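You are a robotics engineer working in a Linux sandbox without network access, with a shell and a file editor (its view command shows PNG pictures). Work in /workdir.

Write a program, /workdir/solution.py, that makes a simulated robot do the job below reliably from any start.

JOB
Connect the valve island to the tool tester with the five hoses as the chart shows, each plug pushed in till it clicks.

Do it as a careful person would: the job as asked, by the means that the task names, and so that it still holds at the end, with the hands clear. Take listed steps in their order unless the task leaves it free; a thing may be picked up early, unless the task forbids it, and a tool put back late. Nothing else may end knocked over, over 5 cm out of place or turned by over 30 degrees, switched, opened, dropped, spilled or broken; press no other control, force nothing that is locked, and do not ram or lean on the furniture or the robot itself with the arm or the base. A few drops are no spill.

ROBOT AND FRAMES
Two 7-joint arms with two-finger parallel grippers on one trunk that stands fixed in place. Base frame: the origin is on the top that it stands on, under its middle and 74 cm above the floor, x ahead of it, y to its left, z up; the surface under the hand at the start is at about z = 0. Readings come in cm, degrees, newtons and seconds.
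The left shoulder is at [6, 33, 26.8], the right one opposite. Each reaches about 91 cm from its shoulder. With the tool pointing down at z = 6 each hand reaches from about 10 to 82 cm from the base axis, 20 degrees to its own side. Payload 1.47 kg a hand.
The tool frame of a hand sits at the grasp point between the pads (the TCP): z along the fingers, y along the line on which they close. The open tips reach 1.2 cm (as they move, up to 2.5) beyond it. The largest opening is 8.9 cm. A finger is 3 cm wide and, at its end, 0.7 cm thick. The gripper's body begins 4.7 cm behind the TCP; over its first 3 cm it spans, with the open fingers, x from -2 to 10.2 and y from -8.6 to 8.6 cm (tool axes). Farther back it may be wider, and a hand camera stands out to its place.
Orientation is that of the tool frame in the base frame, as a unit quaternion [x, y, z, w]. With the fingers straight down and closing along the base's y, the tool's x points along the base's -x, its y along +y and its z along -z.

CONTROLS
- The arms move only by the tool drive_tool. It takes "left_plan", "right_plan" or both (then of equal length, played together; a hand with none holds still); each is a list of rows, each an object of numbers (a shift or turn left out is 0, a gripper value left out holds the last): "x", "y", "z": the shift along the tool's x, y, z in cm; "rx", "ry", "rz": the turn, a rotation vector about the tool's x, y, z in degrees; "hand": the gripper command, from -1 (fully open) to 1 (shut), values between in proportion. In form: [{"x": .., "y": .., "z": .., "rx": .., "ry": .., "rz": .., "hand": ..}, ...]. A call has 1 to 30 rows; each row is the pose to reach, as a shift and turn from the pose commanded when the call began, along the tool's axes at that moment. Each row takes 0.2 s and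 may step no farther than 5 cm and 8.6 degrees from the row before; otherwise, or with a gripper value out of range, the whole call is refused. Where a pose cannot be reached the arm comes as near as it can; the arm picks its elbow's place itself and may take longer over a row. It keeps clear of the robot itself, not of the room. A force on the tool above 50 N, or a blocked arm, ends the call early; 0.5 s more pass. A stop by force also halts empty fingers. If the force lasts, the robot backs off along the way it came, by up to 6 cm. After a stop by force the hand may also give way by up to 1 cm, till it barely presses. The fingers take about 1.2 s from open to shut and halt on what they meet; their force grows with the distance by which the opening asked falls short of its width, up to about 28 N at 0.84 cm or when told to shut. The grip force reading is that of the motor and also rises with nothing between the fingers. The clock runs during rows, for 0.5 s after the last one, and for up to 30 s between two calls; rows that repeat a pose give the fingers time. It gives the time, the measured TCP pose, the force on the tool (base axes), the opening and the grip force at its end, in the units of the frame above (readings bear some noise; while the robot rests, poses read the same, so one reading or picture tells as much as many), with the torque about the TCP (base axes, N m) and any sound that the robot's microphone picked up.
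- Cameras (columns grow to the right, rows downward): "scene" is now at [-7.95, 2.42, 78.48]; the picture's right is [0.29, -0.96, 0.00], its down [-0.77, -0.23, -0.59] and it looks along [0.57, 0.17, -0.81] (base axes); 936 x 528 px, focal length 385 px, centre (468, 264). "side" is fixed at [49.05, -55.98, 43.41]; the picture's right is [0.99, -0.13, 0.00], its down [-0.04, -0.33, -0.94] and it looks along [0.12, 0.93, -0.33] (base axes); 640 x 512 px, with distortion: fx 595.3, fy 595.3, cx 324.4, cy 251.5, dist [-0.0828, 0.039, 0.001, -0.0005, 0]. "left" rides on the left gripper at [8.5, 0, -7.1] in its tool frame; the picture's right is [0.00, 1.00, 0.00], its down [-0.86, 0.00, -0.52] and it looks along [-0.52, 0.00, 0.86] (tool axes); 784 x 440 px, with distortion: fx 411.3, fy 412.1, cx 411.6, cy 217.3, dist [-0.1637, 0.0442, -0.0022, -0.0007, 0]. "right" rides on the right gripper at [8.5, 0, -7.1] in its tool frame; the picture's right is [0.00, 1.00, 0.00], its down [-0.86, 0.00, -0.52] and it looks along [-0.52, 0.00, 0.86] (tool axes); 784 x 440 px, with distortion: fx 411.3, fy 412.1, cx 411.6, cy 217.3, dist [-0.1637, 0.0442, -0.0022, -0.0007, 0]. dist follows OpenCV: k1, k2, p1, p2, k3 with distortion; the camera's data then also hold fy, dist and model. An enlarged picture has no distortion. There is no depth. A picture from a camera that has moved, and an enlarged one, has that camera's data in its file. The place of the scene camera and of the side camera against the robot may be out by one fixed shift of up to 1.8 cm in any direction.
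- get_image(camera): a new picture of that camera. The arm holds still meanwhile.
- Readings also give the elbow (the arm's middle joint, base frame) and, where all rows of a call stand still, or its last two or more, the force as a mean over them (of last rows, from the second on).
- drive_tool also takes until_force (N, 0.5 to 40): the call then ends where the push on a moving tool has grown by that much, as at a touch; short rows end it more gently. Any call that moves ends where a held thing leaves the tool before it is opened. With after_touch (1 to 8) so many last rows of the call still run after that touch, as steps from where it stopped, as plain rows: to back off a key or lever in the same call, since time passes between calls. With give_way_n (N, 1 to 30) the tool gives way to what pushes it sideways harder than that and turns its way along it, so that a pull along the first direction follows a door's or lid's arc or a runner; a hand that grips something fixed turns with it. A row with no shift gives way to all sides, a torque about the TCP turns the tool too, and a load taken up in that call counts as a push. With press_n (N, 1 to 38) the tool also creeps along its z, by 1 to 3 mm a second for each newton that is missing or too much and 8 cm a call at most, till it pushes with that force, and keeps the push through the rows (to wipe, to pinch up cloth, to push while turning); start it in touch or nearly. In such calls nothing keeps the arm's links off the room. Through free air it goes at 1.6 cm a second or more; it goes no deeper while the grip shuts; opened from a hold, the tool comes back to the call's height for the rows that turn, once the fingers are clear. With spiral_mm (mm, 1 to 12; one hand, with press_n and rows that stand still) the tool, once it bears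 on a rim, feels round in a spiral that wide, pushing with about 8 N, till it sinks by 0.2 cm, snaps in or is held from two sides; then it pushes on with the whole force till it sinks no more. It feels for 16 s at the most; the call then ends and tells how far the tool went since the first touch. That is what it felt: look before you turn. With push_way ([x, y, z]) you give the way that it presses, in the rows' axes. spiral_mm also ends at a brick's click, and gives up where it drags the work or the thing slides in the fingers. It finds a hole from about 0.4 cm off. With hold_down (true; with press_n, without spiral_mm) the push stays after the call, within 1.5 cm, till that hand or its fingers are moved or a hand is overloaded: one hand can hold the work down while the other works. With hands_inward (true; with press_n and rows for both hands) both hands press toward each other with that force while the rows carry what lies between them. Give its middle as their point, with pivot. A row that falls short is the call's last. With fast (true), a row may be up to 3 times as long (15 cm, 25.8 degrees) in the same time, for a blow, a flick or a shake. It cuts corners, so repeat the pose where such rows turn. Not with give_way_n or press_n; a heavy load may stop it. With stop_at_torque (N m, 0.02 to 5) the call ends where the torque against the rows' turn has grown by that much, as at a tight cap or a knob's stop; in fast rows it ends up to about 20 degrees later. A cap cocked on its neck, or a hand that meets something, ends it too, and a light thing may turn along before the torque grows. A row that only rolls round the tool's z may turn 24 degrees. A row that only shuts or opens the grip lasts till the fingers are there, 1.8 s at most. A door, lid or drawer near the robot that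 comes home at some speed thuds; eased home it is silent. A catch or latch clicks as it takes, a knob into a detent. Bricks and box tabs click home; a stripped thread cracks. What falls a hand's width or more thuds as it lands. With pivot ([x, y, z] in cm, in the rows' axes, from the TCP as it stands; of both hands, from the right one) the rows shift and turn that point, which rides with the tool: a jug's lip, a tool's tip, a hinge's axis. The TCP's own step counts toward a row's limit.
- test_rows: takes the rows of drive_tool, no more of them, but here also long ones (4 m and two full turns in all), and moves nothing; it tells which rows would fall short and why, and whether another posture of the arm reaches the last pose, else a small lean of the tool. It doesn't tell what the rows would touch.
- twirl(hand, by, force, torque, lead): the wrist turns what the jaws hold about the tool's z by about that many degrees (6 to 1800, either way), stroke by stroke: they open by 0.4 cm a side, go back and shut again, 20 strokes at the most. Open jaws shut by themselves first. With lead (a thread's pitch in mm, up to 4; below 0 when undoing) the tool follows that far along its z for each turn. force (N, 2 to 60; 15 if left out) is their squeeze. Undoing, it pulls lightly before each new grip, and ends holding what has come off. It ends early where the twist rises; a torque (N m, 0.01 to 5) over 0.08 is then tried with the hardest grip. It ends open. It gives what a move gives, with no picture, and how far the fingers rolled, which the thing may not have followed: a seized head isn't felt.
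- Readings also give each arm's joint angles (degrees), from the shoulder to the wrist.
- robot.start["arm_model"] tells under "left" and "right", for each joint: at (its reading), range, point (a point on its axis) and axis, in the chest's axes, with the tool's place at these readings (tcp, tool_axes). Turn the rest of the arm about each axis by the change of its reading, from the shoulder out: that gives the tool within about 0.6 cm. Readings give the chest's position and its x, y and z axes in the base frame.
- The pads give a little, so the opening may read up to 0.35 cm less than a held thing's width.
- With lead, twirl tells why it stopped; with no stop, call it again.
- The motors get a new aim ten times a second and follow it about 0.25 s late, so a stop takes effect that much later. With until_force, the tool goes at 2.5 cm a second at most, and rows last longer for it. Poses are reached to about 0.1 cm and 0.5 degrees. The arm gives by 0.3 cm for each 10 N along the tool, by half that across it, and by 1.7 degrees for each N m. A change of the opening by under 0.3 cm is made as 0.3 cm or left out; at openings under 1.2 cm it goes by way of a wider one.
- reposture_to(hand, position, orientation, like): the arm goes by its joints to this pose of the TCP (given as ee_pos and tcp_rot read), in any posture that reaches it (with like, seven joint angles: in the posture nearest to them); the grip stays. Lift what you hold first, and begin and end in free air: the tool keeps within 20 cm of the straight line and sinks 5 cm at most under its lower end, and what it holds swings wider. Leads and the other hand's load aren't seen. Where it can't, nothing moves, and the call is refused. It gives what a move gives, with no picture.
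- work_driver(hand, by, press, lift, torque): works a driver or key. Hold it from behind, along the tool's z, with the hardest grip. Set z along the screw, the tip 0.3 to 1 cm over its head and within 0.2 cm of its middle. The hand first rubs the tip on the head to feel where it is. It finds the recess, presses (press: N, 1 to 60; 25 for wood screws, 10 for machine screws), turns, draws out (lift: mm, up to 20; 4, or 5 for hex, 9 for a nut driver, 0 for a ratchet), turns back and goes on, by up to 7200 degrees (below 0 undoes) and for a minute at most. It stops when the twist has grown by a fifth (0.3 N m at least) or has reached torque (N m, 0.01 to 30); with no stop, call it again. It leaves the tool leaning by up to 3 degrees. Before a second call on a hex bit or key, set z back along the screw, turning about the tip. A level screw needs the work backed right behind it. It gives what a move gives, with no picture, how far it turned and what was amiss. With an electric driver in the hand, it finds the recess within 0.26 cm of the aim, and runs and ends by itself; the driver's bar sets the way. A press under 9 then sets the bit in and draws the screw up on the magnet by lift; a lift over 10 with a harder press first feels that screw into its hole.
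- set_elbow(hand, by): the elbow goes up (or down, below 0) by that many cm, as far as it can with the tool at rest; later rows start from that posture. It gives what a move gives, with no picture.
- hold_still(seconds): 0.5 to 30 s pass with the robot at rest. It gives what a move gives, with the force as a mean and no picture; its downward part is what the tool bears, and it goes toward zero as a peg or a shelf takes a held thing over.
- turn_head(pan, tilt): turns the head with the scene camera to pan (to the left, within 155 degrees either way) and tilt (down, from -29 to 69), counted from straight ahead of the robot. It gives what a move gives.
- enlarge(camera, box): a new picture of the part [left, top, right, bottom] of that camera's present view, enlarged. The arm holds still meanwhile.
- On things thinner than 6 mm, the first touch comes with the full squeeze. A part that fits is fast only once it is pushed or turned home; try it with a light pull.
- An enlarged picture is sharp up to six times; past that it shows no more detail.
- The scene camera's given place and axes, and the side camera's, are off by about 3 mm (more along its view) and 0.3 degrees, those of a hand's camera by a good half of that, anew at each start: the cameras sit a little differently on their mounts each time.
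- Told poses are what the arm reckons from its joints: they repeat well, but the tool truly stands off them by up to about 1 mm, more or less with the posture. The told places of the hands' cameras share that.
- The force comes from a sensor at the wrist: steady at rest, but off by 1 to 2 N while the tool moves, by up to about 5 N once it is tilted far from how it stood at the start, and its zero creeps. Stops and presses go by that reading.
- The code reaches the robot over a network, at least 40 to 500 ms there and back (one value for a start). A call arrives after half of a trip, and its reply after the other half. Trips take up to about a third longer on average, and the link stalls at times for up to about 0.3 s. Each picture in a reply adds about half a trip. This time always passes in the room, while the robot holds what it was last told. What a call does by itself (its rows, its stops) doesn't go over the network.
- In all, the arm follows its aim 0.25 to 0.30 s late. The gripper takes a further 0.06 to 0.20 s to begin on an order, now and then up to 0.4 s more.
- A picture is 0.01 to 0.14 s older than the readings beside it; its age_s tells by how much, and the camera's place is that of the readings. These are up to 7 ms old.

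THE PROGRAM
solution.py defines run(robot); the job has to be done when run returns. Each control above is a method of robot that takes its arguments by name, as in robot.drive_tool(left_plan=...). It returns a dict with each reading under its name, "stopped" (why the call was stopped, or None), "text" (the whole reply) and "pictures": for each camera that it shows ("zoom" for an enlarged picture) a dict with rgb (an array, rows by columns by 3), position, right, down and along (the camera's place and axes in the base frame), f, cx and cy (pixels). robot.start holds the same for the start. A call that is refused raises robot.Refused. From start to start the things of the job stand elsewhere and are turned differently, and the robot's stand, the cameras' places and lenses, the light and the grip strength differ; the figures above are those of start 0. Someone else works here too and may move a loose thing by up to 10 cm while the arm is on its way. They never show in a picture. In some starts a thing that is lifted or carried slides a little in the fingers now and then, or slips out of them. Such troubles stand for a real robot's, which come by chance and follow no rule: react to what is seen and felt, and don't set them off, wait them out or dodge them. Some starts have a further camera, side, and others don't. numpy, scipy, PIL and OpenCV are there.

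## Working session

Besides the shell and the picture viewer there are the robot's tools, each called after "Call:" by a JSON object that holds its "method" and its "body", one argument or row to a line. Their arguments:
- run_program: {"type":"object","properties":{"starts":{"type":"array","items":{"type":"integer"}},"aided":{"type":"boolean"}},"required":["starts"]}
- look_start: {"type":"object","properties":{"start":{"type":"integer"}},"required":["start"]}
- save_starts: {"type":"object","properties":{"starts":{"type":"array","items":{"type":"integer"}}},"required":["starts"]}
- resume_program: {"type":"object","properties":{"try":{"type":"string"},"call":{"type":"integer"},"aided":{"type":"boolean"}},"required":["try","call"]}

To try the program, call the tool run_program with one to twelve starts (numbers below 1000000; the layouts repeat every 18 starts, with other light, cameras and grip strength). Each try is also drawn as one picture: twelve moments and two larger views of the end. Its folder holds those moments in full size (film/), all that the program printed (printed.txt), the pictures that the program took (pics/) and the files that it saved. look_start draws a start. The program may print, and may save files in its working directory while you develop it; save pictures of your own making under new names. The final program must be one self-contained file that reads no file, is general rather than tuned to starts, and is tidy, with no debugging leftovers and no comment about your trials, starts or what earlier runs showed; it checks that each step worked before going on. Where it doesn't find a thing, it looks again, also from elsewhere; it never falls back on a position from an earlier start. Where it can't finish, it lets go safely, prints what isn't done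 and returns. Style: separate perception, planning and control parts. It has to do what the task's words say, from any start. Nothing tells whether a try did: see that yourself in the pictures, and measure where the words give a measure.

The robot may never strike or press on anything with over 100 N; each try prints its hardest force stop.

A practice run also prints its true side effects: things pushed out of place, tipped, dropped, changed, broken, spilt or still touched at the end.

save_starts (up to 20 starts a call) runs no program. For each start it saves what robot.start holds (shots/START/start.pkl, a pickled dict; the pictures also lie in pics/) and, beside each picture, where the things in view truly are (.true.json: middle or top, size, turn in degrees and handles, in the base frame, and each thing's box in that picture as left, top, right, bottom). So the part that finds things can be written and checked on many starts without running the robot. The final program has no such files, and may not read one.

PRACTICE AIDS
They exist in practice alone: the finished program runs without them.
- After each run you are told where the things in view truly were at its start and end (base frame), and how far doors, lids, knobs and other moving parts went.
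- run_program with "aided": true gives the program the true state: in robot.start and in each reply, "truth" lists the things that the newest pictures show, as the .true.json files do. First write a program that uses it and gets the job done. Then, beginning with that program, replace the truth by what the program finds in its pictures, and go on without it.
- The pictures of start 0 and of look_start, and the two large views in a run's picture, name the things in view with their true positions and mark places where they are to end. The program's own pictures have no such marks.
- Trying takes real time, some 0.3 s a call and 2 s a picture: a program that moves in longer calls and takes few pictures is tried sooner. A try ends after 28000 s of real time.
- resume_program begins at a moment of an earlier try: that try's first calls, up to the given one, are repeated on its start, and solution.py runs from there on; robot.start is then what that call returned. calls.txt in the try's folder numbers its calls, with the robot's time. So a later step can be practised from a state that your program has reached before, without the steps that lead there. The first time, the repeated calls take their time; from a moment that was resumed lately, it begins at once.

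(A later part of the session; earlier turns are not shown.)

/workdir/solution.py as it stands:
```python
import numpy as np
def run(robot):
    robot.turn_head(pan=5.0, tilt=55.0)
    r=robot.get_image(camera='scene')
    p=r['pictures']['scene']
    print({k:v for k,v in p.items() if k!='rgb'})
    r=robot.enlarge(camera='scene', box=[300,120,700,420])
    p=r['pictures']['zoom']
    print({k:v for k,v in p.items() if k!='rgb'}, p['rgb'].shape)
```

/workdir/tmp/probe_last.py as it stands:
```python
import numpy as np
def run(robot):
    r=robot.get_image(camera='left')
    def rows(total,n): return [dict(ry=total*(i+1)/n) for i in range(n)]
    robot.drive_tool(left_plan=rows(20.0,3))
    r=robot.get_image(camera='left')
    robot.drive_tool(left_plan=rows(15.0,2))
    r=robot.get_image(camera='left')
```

```bash
cd /workdir && cp solution.py tmp/probe_scene.py && cp solution_061_clean.py solution.py; sed -n 68,86p runs/061_start207388/calls.txt | cut -c1-150; sed -n '1,72p;292,492p' src/2_*.py
```

```text
68 110.5 s reposture_to
69 111.8 s reposture_to
70 113.0 s reposture_to
71 114.4 s reposture_to
72 115.5 s reposture_to
73 116.7 s reposture_to
74 117.8 s reposture_to
75 118.9 s reposture_to
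76 120.2 s reposture_to
77 121.5 s reposture_to
78 123.0 s reposture_to
79 124.8 s reposture_to
80 125.7 s reposture_to
81 128.3 s drive_tool
82 129.8 s drive_tool
83 131.0 s drive_tool
84 132.6 s drive_tool
85 134.2 s drive_tool
86 138.6 s reposture_to
# ----------------------------------------------------------------------------------------------
# Perception: colours
# ----------------------------------------------------------------------------------------------

COLOURS = ("red", "yellow", "green", "blue", "black")
HUES = np.array([0.0, 52.0, 138.0, 220.0])
BRASS = COLOURS.index("yellow")
BLACK = COLOURS.index("black")
PLAIN = -1
OVEREXPOSED = 250
GLARE = 1.15                # how much brighter than it shows a wholly overexposed ground is taken to be


def disc(diameter):
    size = int(round(diameter)) // 2 * 2 + 1
    return cv2.getStructuringElement(cv2.MORPH_ELLIPSE, (size, size))


def opened(mask, diameter):
    return cv2.morphologyEx(mask.astype(np.uint8), cv2.MORPH_OPEN, disc(diameter)) > 0


def closed(mask, diameter):
    return cv2.morphologyEx(mask.astype(np.uint8), cv2.MORPH_CLOSE, disc(diameter)) > 0


def white_of(colours):
    """The colour of the pale ground among some colours; if it is overexposed, its dimmer parts tell the tint."""
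    colours = colours.reshape(-1, 3) + 1.0
    darkest = colours.min(axis=1)
    level = np.percentile(darkest, 92)
    white = np.median(colours[darkest >= 0.8 * level], axis=0)
    dimmer = colours[(darkest >= 0.68 * level) & (colours.max(axis=1) < OVEREXPOSED)]
    if white.max() < OVEREXPOSED or len(dimmer) < 200:
        return white
    tint = np.median(dimmer, axis=0)
    return tint * (white / tint).max()


def balanced(colours, white, seen, reach):
    """Colours relative to the ground's white, and how bright the ground is within reach of each pixel.

    An overexposed channel is left out of that level, and is then taken to be nearly as bright as the ground.
    """
    clipped, relative = colours > OVEREXPOSED, colours / white
    glare = GLARE * relative.max(axis=-1, keepdims=True)
    darkest = cv2.GaussianBlur(np.where(clipped, glare, relative), (0, 0), 0.7).min(axis=-1) * seen
    level = cv2.blur(cv2.morphologyEx(darkest.astype(np.float32), cv2.MORPH_CLOSE, disc(reach)), (5, 5))
    relative = np.where(clipped, np.maximum(relative, 0.9 * level[..., None]), relative)
    return cv2.GaussianBlur(relative, (0, 0), 0.7), np.maximum(level, 0.3)


def classify(relative, level=1.0):
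    """Each pixel's index in COLOURS, or PLAIN, from its colour relative to the ground's white."""
    hue, saturation, value = cv2.split(cv2.cvtColor(relative.astype(np.float32), cv2.COLOR_RGB2HSV))
    vivid = (saturation > 0.42) & (saturation * value > 0.17 * level)
    nearest = np.abs(wrapped(hue[..., None] - HUES)).argmin(axis=-1)
    # A shadow on the table is warmer in tint than the table, and black plastic is cooler.
    tint = np.log((relative[..., 2] + 0.02) / (relative[..., 0] + 0.02))
    limit = 0.53 + 2.3 * np.clip(np.minimum(tint, 0.24 - tint), -0.09, 0.08)
    return np.where(vivid, nearest, np.where(value < limit * level, BLACK, PLAIN))


# ----------------------------------------------------------------------------------------------
# Perception: the camera's mount
# ----------------------------------------------------------------------------------------------

# The outline of a wide open finger as the hand camera sees it: each edge's ends and its outward way.
FINGER_OUTLINE = (((1.47, 4.65, 1.15), (1.47, 5.03, 1.15), (0, 0, 1)),
                  ((1.17, 4.5, 1.15), (-1.07, 4.5, 1.15), (0, 0, 1)),
                  ((-1.47, 4.5, 0.75), (-1.47, 4.5, -0.85), (-1, 0, 0)),
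                  ((1.47, 5.28, 0.85), (1.47, 5.28, -0.05), (0, 1, 0)))
class Bench:
    """What stands fixed: the two boxes with their ports, the table and the idle arm's post."""

    def __init__(self, rows, post):
        self.rows, self.post = rows, post
        self.ports = [port for row in rows for port in row]
        self.face = max(port.place[0] for port in self.ports)
        self.first, self.last = self.ports[0].place[1], self.ports[-1].place[1]
        self.blocks = []
        for row in rows:
            (x, left, z), right = row[0].place, row[-1].place[1]
            self.blocks.append(np.array([[x - 10, left - 2.4, -5], [x + 0.1, right + 2.4, z + 4.0]]))
            self.blocks.append(np.array([[x - 10, left - 1.6, -5], [x - 0.5, right + 1.6, z + 7.3]]))
        self.front = self.end = np.inf      # the table's edges in x and in y

    def row_of(self, port):
        return next(row for row in self.rows if port in row)

    def inside_table(self, points):
        """How far points lie within the table's edges."""
        return ((self.front, self.end) - np.asarray(points)[..., :2]).min(axis=-1)

    def shows(self, points, eye):
        """Which points are on the table, and not behind a box as seen from an eye."""
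        shown = (self.inside_table(points) > -0.5) & (points[..., 0] > self.face - 6)
        for block in self.blocks:
            entry, leave = (block[:, None, None] - eye) / (points - eye + 1e-9)
            entry, leave = np.minimum(entry, leave).max(axis=-1), np.maximum(entry, leave).min(axis=-1)
            shown &= entry > np.minimum(leave, 1.0)
        return shown

    def clearance(self, points):
        """The least distance from some points to the boxes."""
        return min(np.linalg.norm(np.maximum(np.maximum(low - points, points - high), 0), axis=-1).min()
                   for low, high in self.blocks)


@dataclass(eq=False)
class Plug:
    colour: int
    middle: np.ndarray          # of its body
    direction: np.ndarray       # toward its tip
    hose: np.ndarray = field(default=None, repr=False)      # points along its hose
    covered: float = 0.0        # how much of that hose lies under other hoses

    @property
    def tip(self):
        return self.middle + self.direction * (BODY_LENGTH / 2 + NIPPLE_LENGTH)

    @property
    def is_far_end(self):
        """Whether it points along the bench, away from the robot."""
        return self.direction[1] > -0.2


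def patch_points(along, across):
    """Points of a rectangle in a plug's or a finger's own axes."""
    return np.array([(a, b) for a in np.linspace(*along) for b in across])


def placed(points, middle, direction):
    """Such points on the table, for one or for many places and directions."""
    middle, direction = np.asarray(middle)[..., None, :], np.asarray(direction)[..., None, :]
    return middle + points[:, :1] * direction + points[:, 1:] * (direction[..., ::-1] * (-1, 1))


class TableMap:
    """The table as seen from straight above, with each spot's colour."""

    TRACE_STEP = 0.4
    BODY = patch_points((-1.3, 1.3, 9), (-0.58, -0.3, 0.3, 0.58))
    NIPPLE = patch_points((1.95, 2.5, 3), (-0.15, 0.15))
    TAIL = patch_points((-4.4, -2.9, 4), (-0.12, 0.12))
    AHEAD = patch_points((3.3, 4.5, 4), (-0.12, 0.12))
    FERRULE = patch_points((-2.05, -1.85, 2), (-0.1, 0.1))
    AROUND = np.vstack([patch_points((-1.1, 1.1, 4), (-0.92, 0.92)),
                        patch_points((1.7, 2.0, 2), (-0.58, 0.58)),
                        patch_points((-2.0, -1.7, 2), (-0.62, 0.62))])

    def __init__(self, camera, bench, corner, size, scale):
        self.corner, self.scale, self.eye = np.asarray(corner, float), scale, camera.position
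        xs, ys = (np.arange(int(length * scale)) / scale for length in size)
        points = grid([*self.corner, BODY_WIDTH / 2], [1, 0, 0], xs, [0, 1, 0], ys)
        colours, seen = camera.sample(points)
        self.seen = seen & bench.shows(points, camera.position)
        self.on_table = bench.inside_table(points) > 0.3
        white = white_of(colours[self.seen] if self.seen.any() else colours)
        classes = np.where(self.seen, classify(*balanced(colours, white, self.seen, 3.5 * scale)), PLAIN)
        # Thin dark lines are shadows, and thin pale lines in black are highlights.
        black = closed(opened(classes == BLACK, 0.3 * scale), 0.7 * scale)
        self.classes = np.where(np.isin(classes, (BLACK, PLAIN)), np.where(black, BLACK, PLAIN), classes)
        self.bulky = opened(self.classes != PLAIN, 1.05 * scale)
        self.layers = [ndimage.gaussian_filter((self.classes == colour).astype(np.float32), 0.09 * scale)
                       for colour in range(len(COLOURS))]
        self.things = sum(self.layers)

    def read(self, layer, points, order=1):
        indices = np.moveaxis((np.asarray(points) - self.corner) * self.scale, -1, 0)
        return ndimage.map_coordinates(layer, indices, order=order, output=float)

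    def sees(self, points):
        return self.read(self.seen, points, order=0) > 0

    def others(self, colour, points):
        """How far each point is taken up by something of another colour."""
        return self.read(self.things, points) - self.read(self.layers[colour], points)

    def plug_score(self, colour, middles, directions):
        def share(layer, points):
            return self.read(layer, placed(points, middles, directions)).mean(axis=-1)

        own = self.layers[colour]
        body = 0.7 * share(own, self.BODY) + 0.3 * share(self.things, self.BODY)
        return (body - 0.7 * share(own, self.AROUND) + 0.25 * share(self.layers[BRASS], self.NIPPLE)
                + 0.15 * share(own, self.TAIL) - 0.15 * share(own, self.FERRULE) - 0.3 * share(own, self.AHEAD))

    def fit_plug(self, colour, middle):
        """The best fit of a plug near a place: its score and the plug."""
        heading, score = 0.0, 0.0
        for reach, turn, turns in ((0.6, 180.0, 31), (0.24, 12.0, 9), (0.08, 4.0, 9)):
            steps = np.linspace(-reach, reach, 7)
            dx, dy, dh = (part.ravel() for part in np.meshgrid(steps, steps, np.linspace(-turn, turn, turns)))
            middles = middle + np.column_stack([dx, dy])
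            scores = self.plug_score(colour, middles, direction_of(heading + dh).T)
            best = scores.argmax()
            middle, heading, score = middles[best], heading + dh[best], scores[best]
        return score, Plug(colour, middle, direction_of(heading))

    def seated_plug(self, colour, port):
        """The plug in a port, at the place on the map where it shows."""
        middle = port.place + (BODY_LENGTH / 2, 0, 0)
        sight = (middle - self.eye) / (middle - self.eye)[2]
        return Plug(colour, (middle + sight * (BODY_WIDTH / 2 - middle[2]))[:2], np.array([-1.0, 0.0]))

    def plugs(self, colour, seated=()):
        """The loose plugs of one colour that lie in view, each with its hose traced."""
        bulk = ndimage.gaussian_filter(self.layers[colour], 0.5 * self.scale)
        peaks = (bulk == ndimage.maximum_filter(bulk, int(1.5 * self.scale))) & (bulk > 0.52) & self.on_table
        peaks = sorted(np.argwhere(peaks), key=lambda peak: -bulk[tuple(peak)])[:8]
        fits = [self.fit_plug(colour, self.corner + peak / self.scale) for peak in peaks]
        found = []
        for score, plug in sorted(fits, key=lambda fit: -fit[0]):
            taken = [point for other in found for point in (other.middle, *other.hose[:-15])]
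            apart = (all(np.linalg.norm(plug.middle - point) > 1.3 for point in taken)
                     and all(np.linalg.norm(plug.middle - other.middle) > 3.5 for other in seated))
            if score > 0.75 and apart and len(found) + len(seated) < 2:
                self.trace(plug)
                found.append(plug)
        return found

    def trace(self, plug):
        """Follow a plug's hose as far as it is in view, also under other hoses."""
        own = self.layers[plug.colour]
        point, heading = plug.middle - 2.4 * plug.direction, heading_of(-plug.direction)
        turns, ahead = np.arange(-16.0, 16.1, 2.0), np.array([0.4, 0.9, 1.4, 2.0])
        path, last_seen = [point], 0
        while len(path) * self.TRACE_STEP < HOSE_LENGTH - 5 and (len(path) - last_seen) * self.TRACE_STEP < 8:
            directions = direction_of(heading + turns).T
            points = placed(np.array([(a, b) for a in ahead for b in (-0.2, 0, 0.2)]), point, directions)
            scores = (self.read(own, points) + 0.2 * self.read(self.things, points)).mean(axis=-1)
            best = np.argmax(scores - 0.004 * np.abs(turns))
            point, heading = point + self.TRACE_STEP * directions[best], heading + turns[best]
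            path.append(point)
            if self.read(own, [point])[0] > 0.5:
                last_seen = len(path)
        plug.hose = np.array(path[:max(last_seen, 1)])
        plug.covered = self.TRACE_STEP * float((self.others(plug.colour, plug.hose) > 0.5).sum())

    def hose_at(self, colour, spot):
        """The middle and the direction of a hose near a spot, or None."""
        points = self.corner + np.argwhere(self.classes == colour) / self.scale
        for _ in range(2):
            near = points[np.linalg.norm(points - spot, axis=1) < 1.9]
            if not 1.0 < len(near) / self.scale ** 2 < 3.4:
                return None
            spot = near.mean(axis=0)
        direction = np.linalg.eigh(np.cov(near.T))[1][:, 1]
        slant = (spot - self.eye[:2]) / self.eye[2]
        return spot + slant * (BODY_WIDTH - HOSE_WIDTH) / 2, direction


def table_edge(camera, origin, outward, along):
    """How far outward from an origin the table ends: where the colour of a strip changes for good."""
    distances = np.arange(0.0, 40.0, 0.2)
    colours, seen = camera.sample(grid(origin, outward, distances, along, np.arange(0.0, 20.0, 0.5)))
    count = np.argmin(np.r_[seen.all(axis=1), False])
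    if count < 20:
        return np.inf
    profile = ndimage.median_filter(np.log(np.median(colours[:count], axis=1) + 10), (3, 1), mode="nearest")
    profile = ndimage.grey_closing(np.pad(profile, ((0, 25), (0, 0)), "edge"), (25, 1))
    change = np.linalg.norm(profile[6:] - profile[:-6], axis=1)
    sharp = np.flatnonzero(change > max(0.15, 0.4 * change.max()))
    return distances[sharp[0] + 5] if len(sharp) else np.inf


def table_edges(camera, bench):
    """The x of the table's front edge and the y of its end beyond the boxes."""
    x, y = bench.face + 4, bench.last - 6
    return (x + table_edge(camera, [x, bench.first - 15, 0], [1, 0, 0], [0, 1, 0]),
            y + table_edge(camera, [x, y, 0], [0, 1, 0], [1, 0, 0]))
```

```bash
cd /workdir && ls runs/066_start207388/pics; sed -n '140,153p' src/1_*.py; sed -n '12,200p' src/4_*.py
```

```text
104_scene.json
104_scene.png
105_zoom.json
105_zoom.png

    def sample(self, points):
        """The colours seen at a grid of points, and which of the points are in free view."""
        pixels = self.project(points).astype(np.float32)
        colours = cv2.remap(self.rgb, pixels, None, cv2.INTER_LINEAR, borderMode=cv2.BORDER_REPLICATE)
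        limits = (self.rgb.shape[1] - 1, self.free_rows - 1)
        return colours, np.all((pixels >= 0) & (pixels <= limits), axis=-1)


def grid(origin, row_axis, rows, column_axis, columns):
    """Points on a plane, as an array of rows by columns by 3."""
    return (np.asarray(origin, float) + np.multiply.outer(rows, row_axis)[:, None]
            + np.multiply.outer(columns, column_axis)[None])

class Arm:
    """One arm with its hand and its camera, commanded in the bench frame."""

    def __init__(self, robot, side, frame):
        self.robot, self.side, self.frame = robot, side, frame
        self.reply = robot.start
        self.model = ArmModel(robot.start["arm_model"][side], np.array(robot.start["chest position"]))
        self.head = np.array(robot.start["pictures"]["scene"]["position"], float)
        self.picture, self.picture_pose = robot.start["pictures"][side], self.in_base(self.pose)
        self.mount_error = np.zeros(3)
        self.heard_pop = False      # the sound of a plug that leaves its port

    def note(self, reply):
        self.reply = reply
        self.heard_pop |= self.heard("pop")

    def reading(self, name):
        return np.array(self.reply[f"{self.side}_{name}"], float)

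    @property
    def pose(self):
        axes = Rotation.from_quat(self.reading("tcp_rot")).as_matrix()
        return Pose(self.reading("ee_pos") @ self.frame, self.frame.T @ axes)

    @property
    def force(self):
        steady = f"{self.side}_mean force" in self.reply
        return self.reading("mean force" if steady else "wrist_force") @ self.frame

    @property
    def width(self):
        return float(self.reading("width"))

    @property
    def holds_something(self):
        return 0.2 < self.width < 1.62

    def heard(self, *sounds):
        """Whether one of these sounds came during the last move."""
        return any(line.startswith("heard") and sound in line
                   for line in self.reply["text"].splitlines() for sound in sounds)

    def in_base(self, pose):
        return Pose(self.frame @ pose.position, self.frame @ pose.axes)

    def posture(self, pose):
        return plan_posture(self.model, self.in_base(pose), self.head)

    def reaches(self, *poses):
        return all(self.posture(pose) is not None for pose in poses)

    def drive(self, steps, opening=None, **options):
        """One call of rows, each a shift and a turn in the bench frame; tells why it stopped."""
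        axes = self.pose.axes
        rows = [dict(zip(("x", "y", "z", "rx", "ry", "rz"), map(float, np.r_[shift @ axes, turn @ axes])))
                for shift, turn in steps]
        if opening is not None:
            rows[0]["hand"] = float(np.clip(1 - 2 * opening / FULL_OPENING, -1, 1))
        self.note(self.robot.drive_tool(**{f"{self.side}_plan": rows}, **options))
        return self.reply["stopped"]

    def nudge(self, shift, step=1.0, **options):
        """Shift the tool from its commanded pose, which also holds under a load."""
        count = max(1, int(np.ceil(np.linalg.norm(shift) / step)))
        return self.drive([(np.asarray(shift, float) * (i + 1) / count, np.zeros(3)) for i in range(count)], **options)

    def grip(self, opening):
        self.nudge(np.zeros(3), opening=opening)

    def follow(self, *poses, step=3.0, **options):
        """Take the unloaded tool through some poses in straight lines."""
        path = waypoints(self.pose, poses, step, 7.5)
        for first in range(0, len(path), 30):
            start = self.pose
            stopped = self.drive([(pose.position - start.position,
                                   Rotation.from_matrix(pose.axes @ start.axes.T).as_rotvec(degrees=True))
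                                  for pose in path[first:first + 30]], **options)
            if stopped:
                raise Setback(f"a move was stopped: {stopped}")
        if np.linalg.norm(self.pose.position - path[-1].position) > 1.0:
            raise Setback("a move fell short")

    def reposture(self, pose, joints):
        """Go by the joints to a pose of the base frame."""
        self.note(self.robot.reposture_to(hand=self.side, position=pose.position.tolist(), like=joints.tolist(),
                                          orientation=Rotation.from_matrix(pose.axes).as_quat().tolist()))

    def travel(self, pose):
        """Go through free air to a pose, with the elbow away from the chart if the joints can take it there."""
        joints = self.posture(pose)
        if joints is None:
            raise Setback("a pose is out of reach")
        sweep = np.linspace(self.reading("joint angles"), joints, 9)
        heights = [self.model.chain(angles)[2].position[2] for angles in sweep]
        if min(heights) < min(heights[0], heights[-1], 10.0) - 2.0:
            return self.follow(pose)
        try:
            self.reposture(self.in_base(pose), joints)
        except self.robot.Refused:
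            self.follow(pose)
        if self.reply["stopped"]:
            raise Setback(f"a move was stopped: {self.reply['stopped']}")

    def glide(self, *poses):
        """Go low over the table in short planned moves; near the robot the arm's own choice of posture jams it."""
        for pose in waypoints(self.pose, poses, 7.0, 25.0):
            self.travel(pose)

    def rise(self, height, opening=None):
        """Lift the tool to that height, if it is lower: straight up, or away from the robot if that is in the way."""
        pose = self.pose
        if pose.position[2] < height - 0.5 or opening is not None:
            goal = pose.shifted(UP * max(height - pose.position[2], 0))
            try:
                self.follow(goal, opening=opening)
            except Setback:
                self.follow(goal.shifted([2.0, max(CRAMPED_Y - pose.position[1], 0), 0.0]))

    def look(self, past_fingers=False):
        """A picture from the hand camera; its free view ends where the fingers begin, unless told."""
        self.picture = self.robot.get_image(camera=self.side)["pictures"][self.side]
        self.picture_pose = self.in_base(self.pose)
        camera = Camera(self.picture, self.frame, self.pose.axes @ self.mount_error)
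        if not past_fingers:
            finger_end = FINGER_END - 1.3 * (self.width / FULL_OPENING) ** 3
            camera.free_rows = camera.project(self.pose.apply([FINGER_HALF_WIDTH + 0.2, 0, finger_end + 0.1]))[1]
        return camera

    def zoom(self, points):
        """An enlarged picture of some points."""
        in_tool = (np.asarray(points) - self.pose.position) @ self.pose.axes
        camera = Camera(self.picture, np.eye(3))
        pixels, size = camera.project(self.picture_pose.apply(in_tool)), np.array(camera.rgb.shape[1::-1])
        half = np.clip((np.ptp(pixels, axis=0) / size).max(), 1 / 6, 0.95) * size / 2
        middle = np.clip((pixels.min(axis=0) + pixels.max(axis=0)) / 2, half, size - half)
        box = [int(value) for value in np.r_[middle - half, middle + half]]
        picture = self.robot.enlarge(camera=self.side, box=box)["pictures"]["zoom"]
        return Camera(picture, self.frame, self.pose.axes @ self.mount_error)


# ----------------------------------------------------------------------------------------------
# Control: taking, laying down and pushing in
# ----------------------------------------------------------------------------------------------

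ARM_GIVE = 0.03             # cm for each newton along the fingers
PUSH_LIMIT = 33.0
HOVER = 10.0
HELD_WIDTHS = {BODY_WIDTH: (1.2, 1.62), NIPPLE_WIDTH: (0.45, 0.9), HOSE_WIDTH: (0.35, 0.635)}


def touch_down(arm, pose):
    """Bring the fingers down on the table at a pose, and ease off; tells the TCP's height at the touch."""
    arm.follow(pose.backed(1.6), step=2.5)
    free = arm.force[2]
    arm.nudge(2.1 * pose.axes[:, 2], step=0.25, until_force=4.0)
    height = arm.pose.position[2]
    arm.nudge(UP * (0.12 + ARM_GIVE * max(arm.force[2] - free, 0)))
    if height > pose.position[2] + 0.25:
        raise Setback("the fingers came down on something")
    return height


def close_on(arm, grasp):
    """Slide the fingers in and shut them; a rolled hand follows its lower finger down."""
    if grasp.lead_in:
        arm.nudge(np.r_[-grasp.lead_in * grasp.direction, 0.15], step=0.4)
    sink = abs(np.sin(np.radians(grasp.roll))) * ((grasp.opening - grasp.width) / 2 + 0.2)
    arm.nudge(-sink * UP, opening=0.0)
    check_hold(arm, grasp)


def check_hold(arm, grasp):
    least, most = HELD_WIDTHS[grasp.width]
    if not least < arm.width < most:
        raise Setback(f"the fingers read {arm.width:.2f} cm")


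def lay_down(arm, height, opening):
    """Lower the tool toward that height, or till it touches, and let go; a springy hose needs a wide opening."""
    if arm.pose.position[2] > height:
        arm.nudge(UP * (height - arm.pose.position[2]), until_force=5.0)
    arm.grip(opening)
    arm.nudge(1.2 * UP)
    arm.grip(4.2)


def push_home(arm, tip, hole, entered=False):
    """Push the held plug at a hole, yielding sideways. Tells whether it clicked, and how far it sank."""
    free, clicked, touch = arm.force, False, None
```

```bash
cd /workdir && python3 -c "
import cv2,glob
f=sorted(glob.glob('runs/066_start207388/pics/*.png'))
print(f)
a=[cv2.imread(x) for x in f if 'scene' in x or 'zoom' in x][-2:]
import numpy as np
cv2.imwrite('tmp/s.jpg',np.vstack(a))
"
```

```text
['runs/066_start207388/pics/104_scene.png', 'runs/066_start207388/pics/105_zoom.png']
```

View /workdir/tmp/s.jpg

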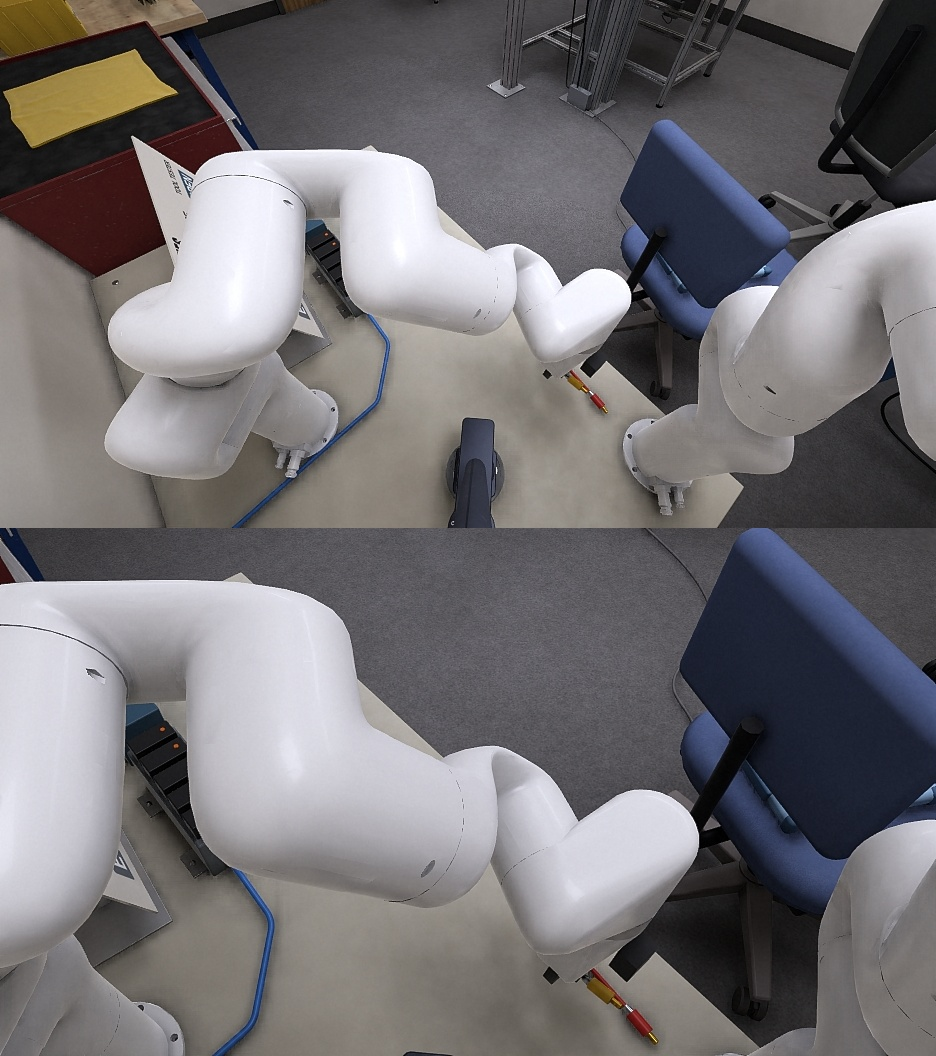

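```bash
cd /workdir && cp tmp/probe_last.py solution.py
```

```text
(no output)
```

Call:
{"method": "resume_program", "body": {
  "try": "061_start207388",
  "call": 80
}}

```text
start 207388: the program ran to its end; ended at 130 s after 5 calls; force stops 0; side effects: yellow hose is still touched; picture: runs/067_start207388/film.png
truly, at the start (base frame, cm): blue hose middle [53.3, 23.1, 0.4]; blue hose plug middle [37.4, 6.9, 0.7], turned 139.0 degrees; blue hose plug middle [69.5, 39.0, 0.7], turned 140.0 degrees; green hose middle [50.8, 34.6, 0.4]; green hose plug middle [33.5, 19.7, 0.7], turned -49.0 degrees; green hose plug middle [68.1, 49.4, 0.7], turned 131.0 degrees; red hose middle [67.8, 22.2, 0.4]; red hose plug middle [51.5, 6.2, 0.7], turned 134.0 degrees; red hose plug middle [84.2, 38.1, 0.7], turned 134.0 degrees; yellow hose middle [53.2, 22.9, 0.6]; yellow hose plug middle [42.0, 3.0, 0.7], turned 148.0 degrees; yellow hose plug middle [64.4, 42.9, 0.7], turned 149.0 degrees; black hose middle [62.0, 26.0, 0.4]; black hose plug middle [45.0, 10.8, 0.8], turned 155.0 degrees; black hose plug middle [76.4, 43.5, 0.7], turned 145.0 degrees; air line chart middle [33.4, 50.7, 16.8], turned 41.0 degrees
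truly, at the end (base frame, cm): blue hose middle [53.3, 22.6, 0.4]; blue hose plug middle [37.1, 6.7, 0.7], turned 137.0 degrees; blue hose plug middle [69.4, 38.6, 0.7], turned -41.0 degrees; green hose middle [50.8, 34.6, 0.4]; green hose plug middle [33.5, 19.7, 0.7], turned -49.0 degrees; green hose plug middle [68.1, 49.4, 0.7], turned 131.0 degrees; red hose middle [32.2, -8.6, 0.4]; red hose plug middle [49.0, 6.9, 0.7], turned -45.0 degrees; yellow hose middle [34.1, -12.3, -1.1]; yellow hose plug middle [17.1, -17.0, 4.1], turned 107.0 degrees; black hose middle [58.9, 27.1, 0.7]; black hose plug middle [42.8, 10.9, 0.7], turned -46.0 degrees; black hose plug middle [75.6, 42.8, 0.7], turned -49.0 degrees
```

Call:
{"method": "resume_program", "body": {
  "try": "061_start207388",
  "call": 76
}}

```text
start 207388: the program ran to its end; ended at 124 s after 5 calls; force stops 0; side effects: yellow hose is still touched; picture: runs/068_start207388/film.png
truly, at the start (base frame, cm): blue hose middle [53.3, 23.1, 0.4]; blue hose plug middle [37.4, 6.9, 0.7], turned 139.0 degrees; blue hose plug middle [69.5, 39.0, 0.7], turned 140.0 degrees; green hose middle [50.8, 34.6, 0.4]; green hose plug middle [33.5, 19.7, 0.7], turned -49.0 degrees; green hose plug middle [68.1, 49.4, 0.7], turned 131.0 degrees; red hose middle [67.8, 22.2, 0.4]; red hose plug middle [51.5, 6.2, 0.7], turned 134.0 degrees; red hose plug middle [84.2, 38.1, 0.7], turned 134.0 degrees; yellow hose middle [53.2, 22.9, 0.6]; yellow hose plug middle [42.0, 3.0, 0.7], turned 148.0 degrees; yellow hose plug middle [64.4, 42.9, 0.7], turned 149.0 degrees; black hose middle [62.0, 26.0, 0.4]; black hose plug middle [45.0, 10.8, 0.8], turned 155.0 degrees; black hose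 plug middle [76.4, 43.5, 0.7], turned 145.0 degrees; air line chart middle [33.4, 50.7, 16.8], turned 41.0 degrees
truly, at the end (base frame, cm): blue hose middle [53.3, 22.6, 0.4]; blue hose plug middle [37.1, 6.7, 0.7], turned 137.0 degrees; blue hose plug middle [69.4, 38.6, 0.7], turned -41.0 degrees; green hose middle [50.8, 34.6, 0.4]; green hose plug middle [33.5, 19.7, 0.7], turned -49.0 degrees; green hose plug middle [68.1, 49.4, 0.7], turned 131.0 degrees; red hose middle [32.2, -8.6, 0.4]; red hose plug middle [49.0, 6.9, 0.7], turned -45.0 degrees; yellow hose middle [39.4, -3.4, 10.9]; yellow hose plug middle [25.8, -8.0, 20.0], turned 106.0 degrees; yellow hose plug middle [47.4, -5.9, -9.5], turned 153.0 degrees; black hose middle [58.9, 27.1, 0.7]; black hose plug middle [42.8, 10.9, 0.7], turned -46.0 degrees; black hose plug middle [75.6, 42.8, 0.7], turned -49.0 degrees
```

```bash
cd /workdir && cp solution_061_clean.py solution.py; ls runs | tail -3; python3 -c "
import cv2,glob
import numpy as np
cols=[]
for r in sorted(glob.glob('runs/06[78]*')):
    f=sorted(glob.glob(r+'/pics/*left.png'))[-3:]
    print(f)
    cols.append(np.vstack([cv2.resize(cv2.imread(x),(588,330)) for x in f]))
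cv2.imwrite('tmp/s.jpg',np.hstack(cols))
"
```

```text
066_start207388
067_start207388
068_start207388
['runs/067_start207388/pics/104_left.png', 'runs/067_start207388/pics/106_left.png', 'runs/067_start207388/pics/108_left.png']
['runs/068_start207388/pics/097_left.png', 'runs/068_start207388/pics/099_left.png', 'runs/068_start207388/pics/101_left.png']
```

View /workdir/tmp/s.jpg

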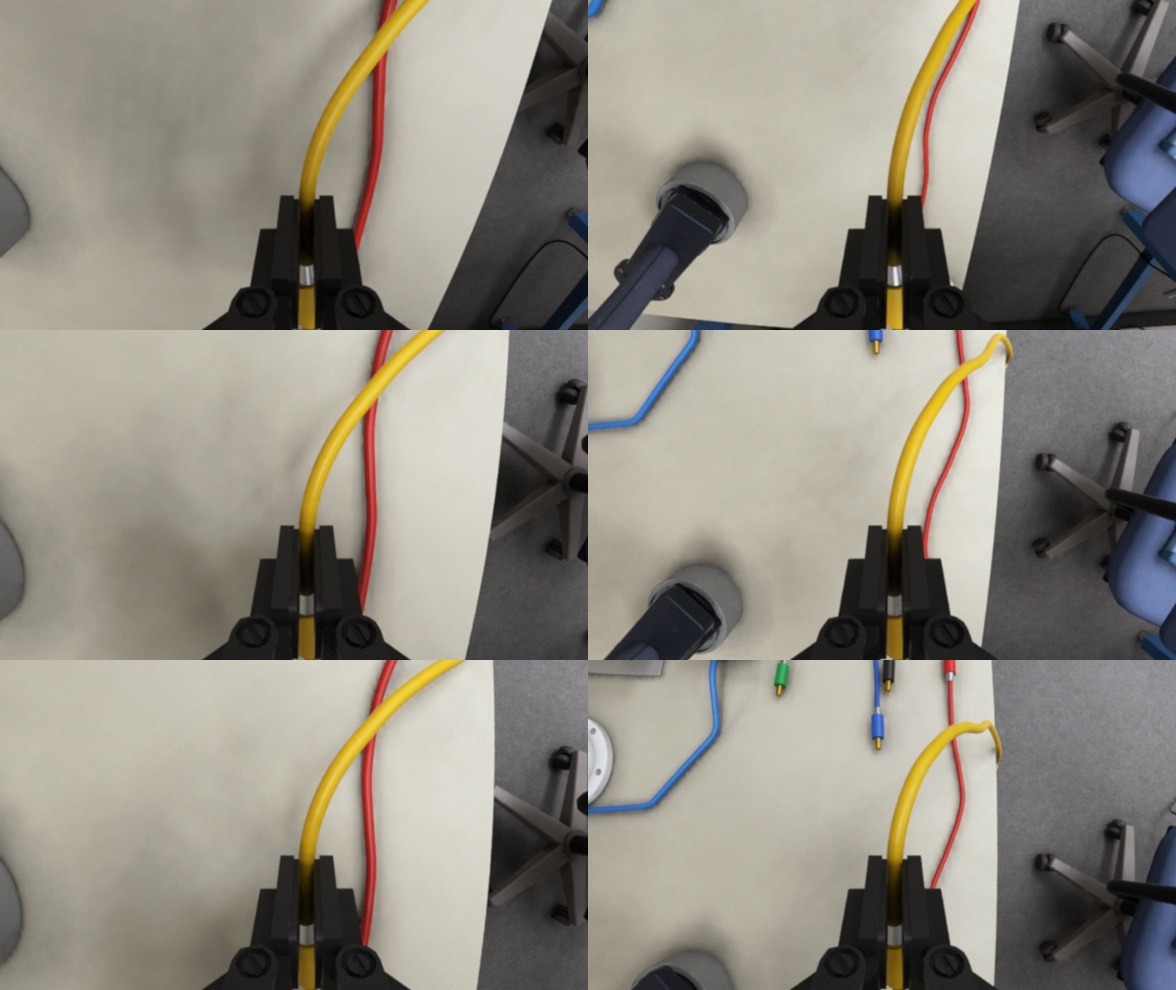

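```bash
cd /workdir && sed -n '36,84p;131,158p;190,336p' src/3_planning.py
```

```text
PLUG_OPENINGS = (2.5, 2.05)
HOSE_OPENING = 1.7
NARROW_OPENING = 1.3
GRIP_BEHIND_TIP = 3.5
FINGERTIPS = np.array([0.0, 0.0, FINGER_END])


@dataclass
class Grasp:
    plug: Plug
    spot: np.ndarray            # where the fingers shut
    direction: np.ndarray       # of the hose there, toward the plug's tip
    reach: float                # how far the spot is behind the plug's tip
    opening: float
    heading: float
    lean: float = 0.0
    roll: float = 0.0
    leeway: float = 0.35        # the room that it asks for beside the fingers
    lead_in: float = 0.0        # how far ahead of the spot the fingers come down, to slide in from there
    shift: tuple = (0.0, 0.0)   # where it takes the thing, if that is only to be laid down again
    turn: float = 0.0
    via: tuple = ()             # the poses that it passes on the way there
    lane: float = 0.0           # the x of the lane that the hose is to wait in
    hoisted: bool = False       # whether the whole hose is lifted off the table on its way there

    @property
    def on_plug(self):
        return self.reach < 5.0

    @property
    def width(self):
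        return NIPPLE_WIDTH if self.reach < 0 else BODY_WIDTH if self.on_plug else HOSE_WIDTH

    @property
    def pose(self):
        """The tool's pose astride the thing, with the fingers' lowest edge on the table."""
        axes = tool_axes(self.heading, self.lean, self.roll)
        height = np.abs(axes[2, :2]) @ (FINGER_HALF_WIDTH, self.opening / 2 + FINGER_THICKNESS)
        pose = Pose.placing(FINGERTIPS, [*self.spot, self.width / 2], axes)
        return pose.backed((self.width / 2 - height) / axes[2, 2])

    @property
    def entry(self):
        return replace(self, spot=self.spot + self.lead_in * self.direction)

    @property
    def goal(self):
        return replace(self, spot=self.spot + self.shift, heading=self.heading + self.turn, roll=0.0)

def nipple_grasps(plug):
    """Grasps on a plug's nipple; sliding in from beyond its tip, the fingers push a close neighbour back."""
    reach = NIPPLE_LENGTH - FINGER_HALF_WIDTH - 0.1
    heading = heading_of(-plug.direction)
    return [Grasp(plug, plug.tip - reach * plug.direction, plug.direction, reach, NARROW_OPENING, heading,
                  roll=roll * np.sign(heading), lead_in=lead_in) for roll in (0, 10) for lead_in in (2.0, 3.2)]


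def hose_grasps(plug, best_reach, farthest):
    """Grasps along a plug's hose, the more handy ones first."""
    grasps = []
    for index in range(4, len(plug.hose) - 4, 2):
        reach = np.linalg.norm(plug.tip - plug.hose[0]) + index * TableMap.TRACE_STEP
        direction = plug.hose[index - 4] - plug.hose[index + 4]
        direction /= np.linalg.norm(direction)
        spot = plug.hose[index - 2:index + 3].mean(axis=0)
        grasps += [Grasp(plug, spot, direction, reach, HOSE_OPENING, heading)
                   for heading in (heading_of(direction), heading_of(-direction))
                   if reach <= farthest and abs(heading) < 135]
    return sorted(grasps, key=lambda grasp: abs(grasp.reach - best_reach) + abs(grasp.heading - 90) / 40)


def with_tight_ones(grasps):
    """Some grasps, and after them those on a hose once more, with the fingers squeezed in beside a neighbour."""
    roomy, again = tee(grasps)
    return chain(roomy, (replace(grasp, opening=NARROW_OPENING, leeway=0.0) for grasp in again if not grasp.on_plug))




# ----------------------------------------------------------------------------------------------
# Planning: where the hoses wait
# ----------------------------------------------------------------------------------------------

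WHOLE_LENGTH = HOSE_LENGTH + BODY_LENGTH + NIPPLE_LENGTH
DRAG_HEIGHT = 5.0
LANDING_DRAG = 12.0
LAST_LANE = 9.0             # how far from the boxes the last hose's lane runs
LONGEST_STUB = 15.0         # so much of a hose may stick out of the fingers without hanging down


def nearest_y(x):
    """How near the hand may come along the bench before the robot's own body cramps the arm."""
    return np.interp(x, (11.0, 14.0, 17.4, 20.0), (24.0, 19.0, 6.0, 3.0))


def is_innermost(bench, lane):
    """Whether a lane runs along the foot of the boxes; its hose waits there till the others are done."""
    return lane < bench.face + 5


def lane_end(bench, lane):
    """The x at which the hand ends a pull: the lanes draw together, away from the robot's pole."""
    return lane + (0.5 if is_innermost(bench, lane) else 0.21 * (lane_range(bench)[1] - lane))


def outline(plugs):
    """Points along all that is in view of some plugs and their hoses."""
    return np.vstack([np.empty((0, 2))] + [np.vstack([plug.tip, plug.middle, plug.hose]) for plug in plugs])


def lane_range(bench):
    """The least and the greatest x for a hose that waits beside the boxes."""
    return bench.face + 3.5, min(bench.front - 7.5, bench.face + 24)


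def lies_on_top(table, plugs):
    """Whether a hose lies on or against others, but under none; dragged, its far plug would catch on them."""
    beside = outline(plugs)[:, None] + [(offset, 0.0) for offset in (-1.0, -0.6, 0.6, 1.0)]
    return (bool(plugs) and (table.others(plugs[0].colour, beside) > 0.5).sum() > 5
            and all(plug.covered < 0.3 for plug in plugs))


def plan_lanes(bench, plugs):
    """The x of a lane for each colour, in the order in which the hoses lie beside the boxes."""
    def place(colour):
        points = outline(plugs[colour])
        if not len(points):
            return np.mean(lane_range(bench))
        return points[points[:, 1] < max(bench.first + 2, points[:, 1].min() + 5), 0].mean()

    return dict(zip(sorted(plugs, key=place), np.linspace(*lane_range(bench), len(plugs))))


def far_end(plugs):
    """Of a loose hose's plugs, the one that lies farther from the robot and points away from it, or None."""
    return max((plug for plug in plugs if plug.is_far_end), key=lambda plug: plug.middle[1], default=None)


def is_in_the_way(bench, plugs):
    """Whether a loose hose lies where the finished loops are to lie, or may do so unseen."""
    unseen = HOSE_LENGTH - 3 if far_end(plugs) is None else 0.0
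    return any(plug.middle[1] + unseen > bench.first - 0.6 for plug in plugs)


def is_tucked_away(bench, plugs):
    """Whether a hose lies at the foot of the boxes, where the loops arch over it, with its near end well out."""
    x, y = outline(plugs).T
    return len(y) > 0 and y.min() < bench.first - 18 and np.all(x[y > bench.first - 12] < bench.face + 8.5)


def hangs_over_edge(bench, plugs):
    """Whether a loose hose has only one end on the table."""
    return len(plugs) == 1 and plugs[0].hose[-1, 0] > bench.front - 1.0


def loops_begin(bench, ports, x):
    """The y from which the hoses that bow away from these ports take up the table at that x."""
    return min((port.place[1] for port in ports), default=np.inf) + max(x - bench.face - 7, 0.0) ** 2 / 8


def is_among_loops(bench, ports, grasp):
    """Whether a grasp would reach in under the hoses of these ports, and lift them."""
    x, y = grasp.entry.spot + 2.0 * grasp.direction
    lifts_freely = not any(grasp.shift) and grasp.plug.covered < 0.3
    return not lifts_freely and y > loops_begin(bench, ports, x)


def staging_cost(colour, lane, waiting, bench):
    """How much drawing this hose into its lane would stir the other waiting hoses."""
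    others = outline(plug for other, plugs in waiting.items() if other != colour for plug in plugs)
    in_lane = (np.abs(others[:, 0] - lane) < 2.0) & (others[:, 1] < bench.first + 2)
    return 4 * max(plug.covered for plug in waiting[colour]) + min(0.1 * in_lane.sum(), 2.0)


def trailing_length(grasp):
    return grasp.reach if grasp.plug.is_far_end and not grasp.hoisted else WHOLE_LENGTH - grasp.reach


def pull_end(bench, grasp):
    """Where the fingers end a pull that leaves the hose's far tip just beside the boxes, as far as they can."""
    x, far_tip = lane_end(bench, grasp.lane), bench.first - 1.0
    if x > bench.post[0] - 8:
        far_tip = max(far_tip, bench.post[1] + 7.5 + WHOLE_LENGTH)
    return np.array([x, max(min(far_tip - trailing_length(grasp), grasp.spot[1]), nearest_y(x))])


def gains_ground(bench, grasp):
    """Whether a grasp would bring its hose nearer the robot, or lift it over into another line."""
    dx, dy = pull_end(bench, grasp) - grasp.spot
    return dy < -2.0 or (grasp.hoisted and abs(dx) > 2.5)


def handy_reach(bench, lane):
    """How far behind its near tip a hose is best held on its way into a lane."""
    reach = WHOLE_LENGTH + nearest_y(lane_end(bench, lane)) + 2.0 - bench.first
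    return 12.0 if reach > 24 else max(reach, 11.0)


def drawing_grasps(bench, plug, lane):
    """Grasps from which a hose is dragged along the table."""
    reach = handy_reach(bench, lane)
    if plug.is_far_end:
        grasps = hose_grasps(plug, np.clip(plug.middle[1] - 18, 26.0, WHOLE_LENGTH - reach), 42.0)[:30]
    else:
        grasps = hose_grasps(plug, reach, 28.0)
    return [replace(grasp, lane=lane) for grasp in grasps]


def hoisting_grasps(bench, plug, lane, ports):
    """Grasps from which a hose is lifted off the table; it comes down clear of the loops at these ports."""
    lane = max(lane, bench.face + 13) if ports else lane
    return [replace(grasp, lane=lane, hoisted=True)
            for grasp in hose_grasps(plug, handy_reach(bench, lane), LONGEST_STUB)]


def staging_grasps(bench, table, plugs, lane, ports):
    """Grasps near a hose's near end, from which it is drawn along, or else lifted off other hoses."""
    near = min(plugs, key=lambda plug: plug.middle[1])
    drawing = drawing_grasps(bench, near, lane)
    lifting = [] if near.is_far_end else hoisting_grasps(bench, near, lane, ports)
    grasps = lifting + drawing if lies_on_top(table, plugs) else drawing + lifting
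    return [grasp for grasp in grasps if gains_ground(bench, grasp)]
```

```bash
cd /workdir && cat src/9_dev.py | head -150; cat runs/0[45]*/log.txt runs/060*/log.txt 2>/dev/null | grep -i "hoist" | head -8 | cut -c1-200
```

```text
# ---- development harness ----
import time as _t, pickle as _pk
np.set_printoptions(precision=2, suppress=True, linewidth=220)
_log = open('log.txt', 'w')
def LOG(*a):
    print(*a, file=_log, flush=True)
class _Spy:
    def __init__(s, r):
        s._r = r; s.start = r.start; s.Refused = r.Refused; s.n = 0; s.job = None
    def __getattr__(s, name):
        f = getattr(s._r, name)
        def g(**kw):
            import sys
            who = []; fr = sys._getframe(1)
            while fr and len(who) < 4: who.append(fr.f_code.co_name); fr = fr.f_back
            who = '<'.join(w for w in who if w not in ('drive', 'reposture'))
            try: r = f(**kw)
            except s.Refused as e:
                s.n += 1; LOG(s.n, 'REFUSED', name, who, e); raise
            s.n += 1
            for t in r.get('truth') or []:
                if 'chart' in str(t.get('name', t)): LOG('   CHART', {k: v for k, v in t.items() if k not in ('name', 'box', 'corners')})
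            if 'left_ee_pos' in r and name not in ('get_image', 'enlarge'):
                F = turn_about_z(-45); R = F.T @ Rotation.from_quat(r['left_tcp_rot']).as_matrix()
                std = ('time', 'chest', 'head ', 'left_', 'right_', 'left joints', 'right joints')
                LOG(s.n, r['time'], who, 'p', np.array(r['left_ee_pos']) @ F, 'h%.0f' % heading_of(R[:, 0]), 'F', np.array(r.get('left_mean force', r['left_wrist_force'])) @ F,
                    'w', r['left_width'], 'q', [int(v) for v in r['left_joint angles']] if name == 'reposture_to' or 'follow' in who else '', *[l for l in r['text'].split('\n') if not l.startswith(std)])
            else: LOG(s.n, name, who)
            return r
        return g
def _wrap(owner, name, show):
    get = (lambda: owner[name]) if isinstance(owner, dict) else (lambda: getattr(owner, name))
    f = get()
    def g(*a, **k):
        r = f(*a, **k); show(r, *a); return r
    if isinstance(owner, dict): owner[name] = g
    else: setattr(owner, name, g)
_PAL = np.array([[0,0,255],[0,220,255],[0,180,0],[255,60,0],[0,0,0],[255,255,255]], np.uint8)
def _show_plugs(r, m, colour, *a):
    LOG('   plugs', COLOURS[colour], [(p.middle.round(2).tolist(), round(heading_of(p.direction)), len(p.hose), round(p.covered, 1)) for p in r])
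_wrap(TableMap, 'plugs', _show_plugs)
_wrap(globals(), 'find_port_row', lambda r, *a: LOG('   row', None if r is None else r[[0, 4]].ravel()))
_wrap(globals(), 'refine_port_row', lambda r, *a: LOG('   fine', None if r is None else r[[0, 4]].ravel()))
_wrap(globals(), 'read_chart', lambda r, *a: LOG('   chart', list(r)))
_wrap(globals(), 'match_chart', lambda r, l, ports: LOG('   wiring', r and {COLOURS[c]: [ports.index(p) for p in v] for c, v in r.items()}))
_wrap(globals(), 'held_tip', lambda r, *a: LOG('   held tip', r))
def _pre(owner, name, show):
    f = owner[name] if isinstance(owner, dict) else getattr(owner, name)
    def g(*a, **k):
        show(*a); return f(*a, **k)
    if isinstance(owner, dict): owner[name] = g
    else: setattr(owner, name, g)
_pre(Job, 'take', lambda j, g: LOG('## take', COLOURS[g.plug.colour], g.spot, 'r%.1f h%.0f' % (g.reach, g.heading), 'roll%.0f' % g.roll if g.roll else '', 'HOIST' if g.hoisted else ''))
_wrap(Job, 'look_again', lambda g, j, g0: LOG('   again', g.spot - g0.spot, 'dh %.1f' % (g.heading - g0.heading)))
_pre(Job, 'connect', lambda j, t, g, p, *a: LOG('   port', j.bench.ports.index(p), p.place))
_wrap(Job, 'connect', lambda r, j, *a: LOG('   aim', j.aim_errors[a[2]]))
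_pre(Job, 'see_slide', lambda j, t: LOG('   tip', t))
_wrap(globals(), 'push_home', lambda r, a, t, h: LOG('   pushed', bool(r[0]), '%.2f' % r[1], a.pose.apply(t) - h))
_wrap(globals(), 'plan_lanes', lambda r, *a: LOG('   lanes', {COLOURS[c]: round(float(v), 1) for c, v in r.items()}))
_init = Setback.__init__
def _sb(self, *a): _init(self, *a); LOG('   SETBACK', *a)
Setback.__init__ = _sb
_run = run
def run(robot):
    try: _run(_Spy(robot))
    except Exception:
        import traceback; LOG(traceback.format_exc()); print('CRASH', traceback.format_exc()[-150:])
_wrap(globals(), 'table_edges', lambda r, *a: LOG('   edges', r))
_pre(Job, 'shift', lambda j, g: LOG('## shift', np.array(g.shift), g.turn))
_wrap(Job, 'inspect', lambda r, *a: LOG('## gaps', [round(float(v), 2) for v in r.values()]))
_pre(Job, 'reseat', lambda j, p, g: LOG('## reseat', j.bench.ports.index(p), g))
_wrap(globals(), 'mount_error', lambda r, *a: LOG('## mount', r))
## take red [33.53  8.79] r13.1 h14  HOIST
## take yellow [11.86 36.53] r8.3 h83  HOIST
## take green [11.44 17.63] r10.7 h97  HOIST
## take yellow [16.29 30.72] r13.1 h77  HOIST
## take red [22.45 34.26] r6.7 h83  HOIST
## take yellow [12.24 38.25] r9.8 h86  HOIST
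## take yellow [12.23 38.2 ] r9.8 h86  HOIST
## take yellow [12.12 36.7 ] r8.2 h83  HOIST
```

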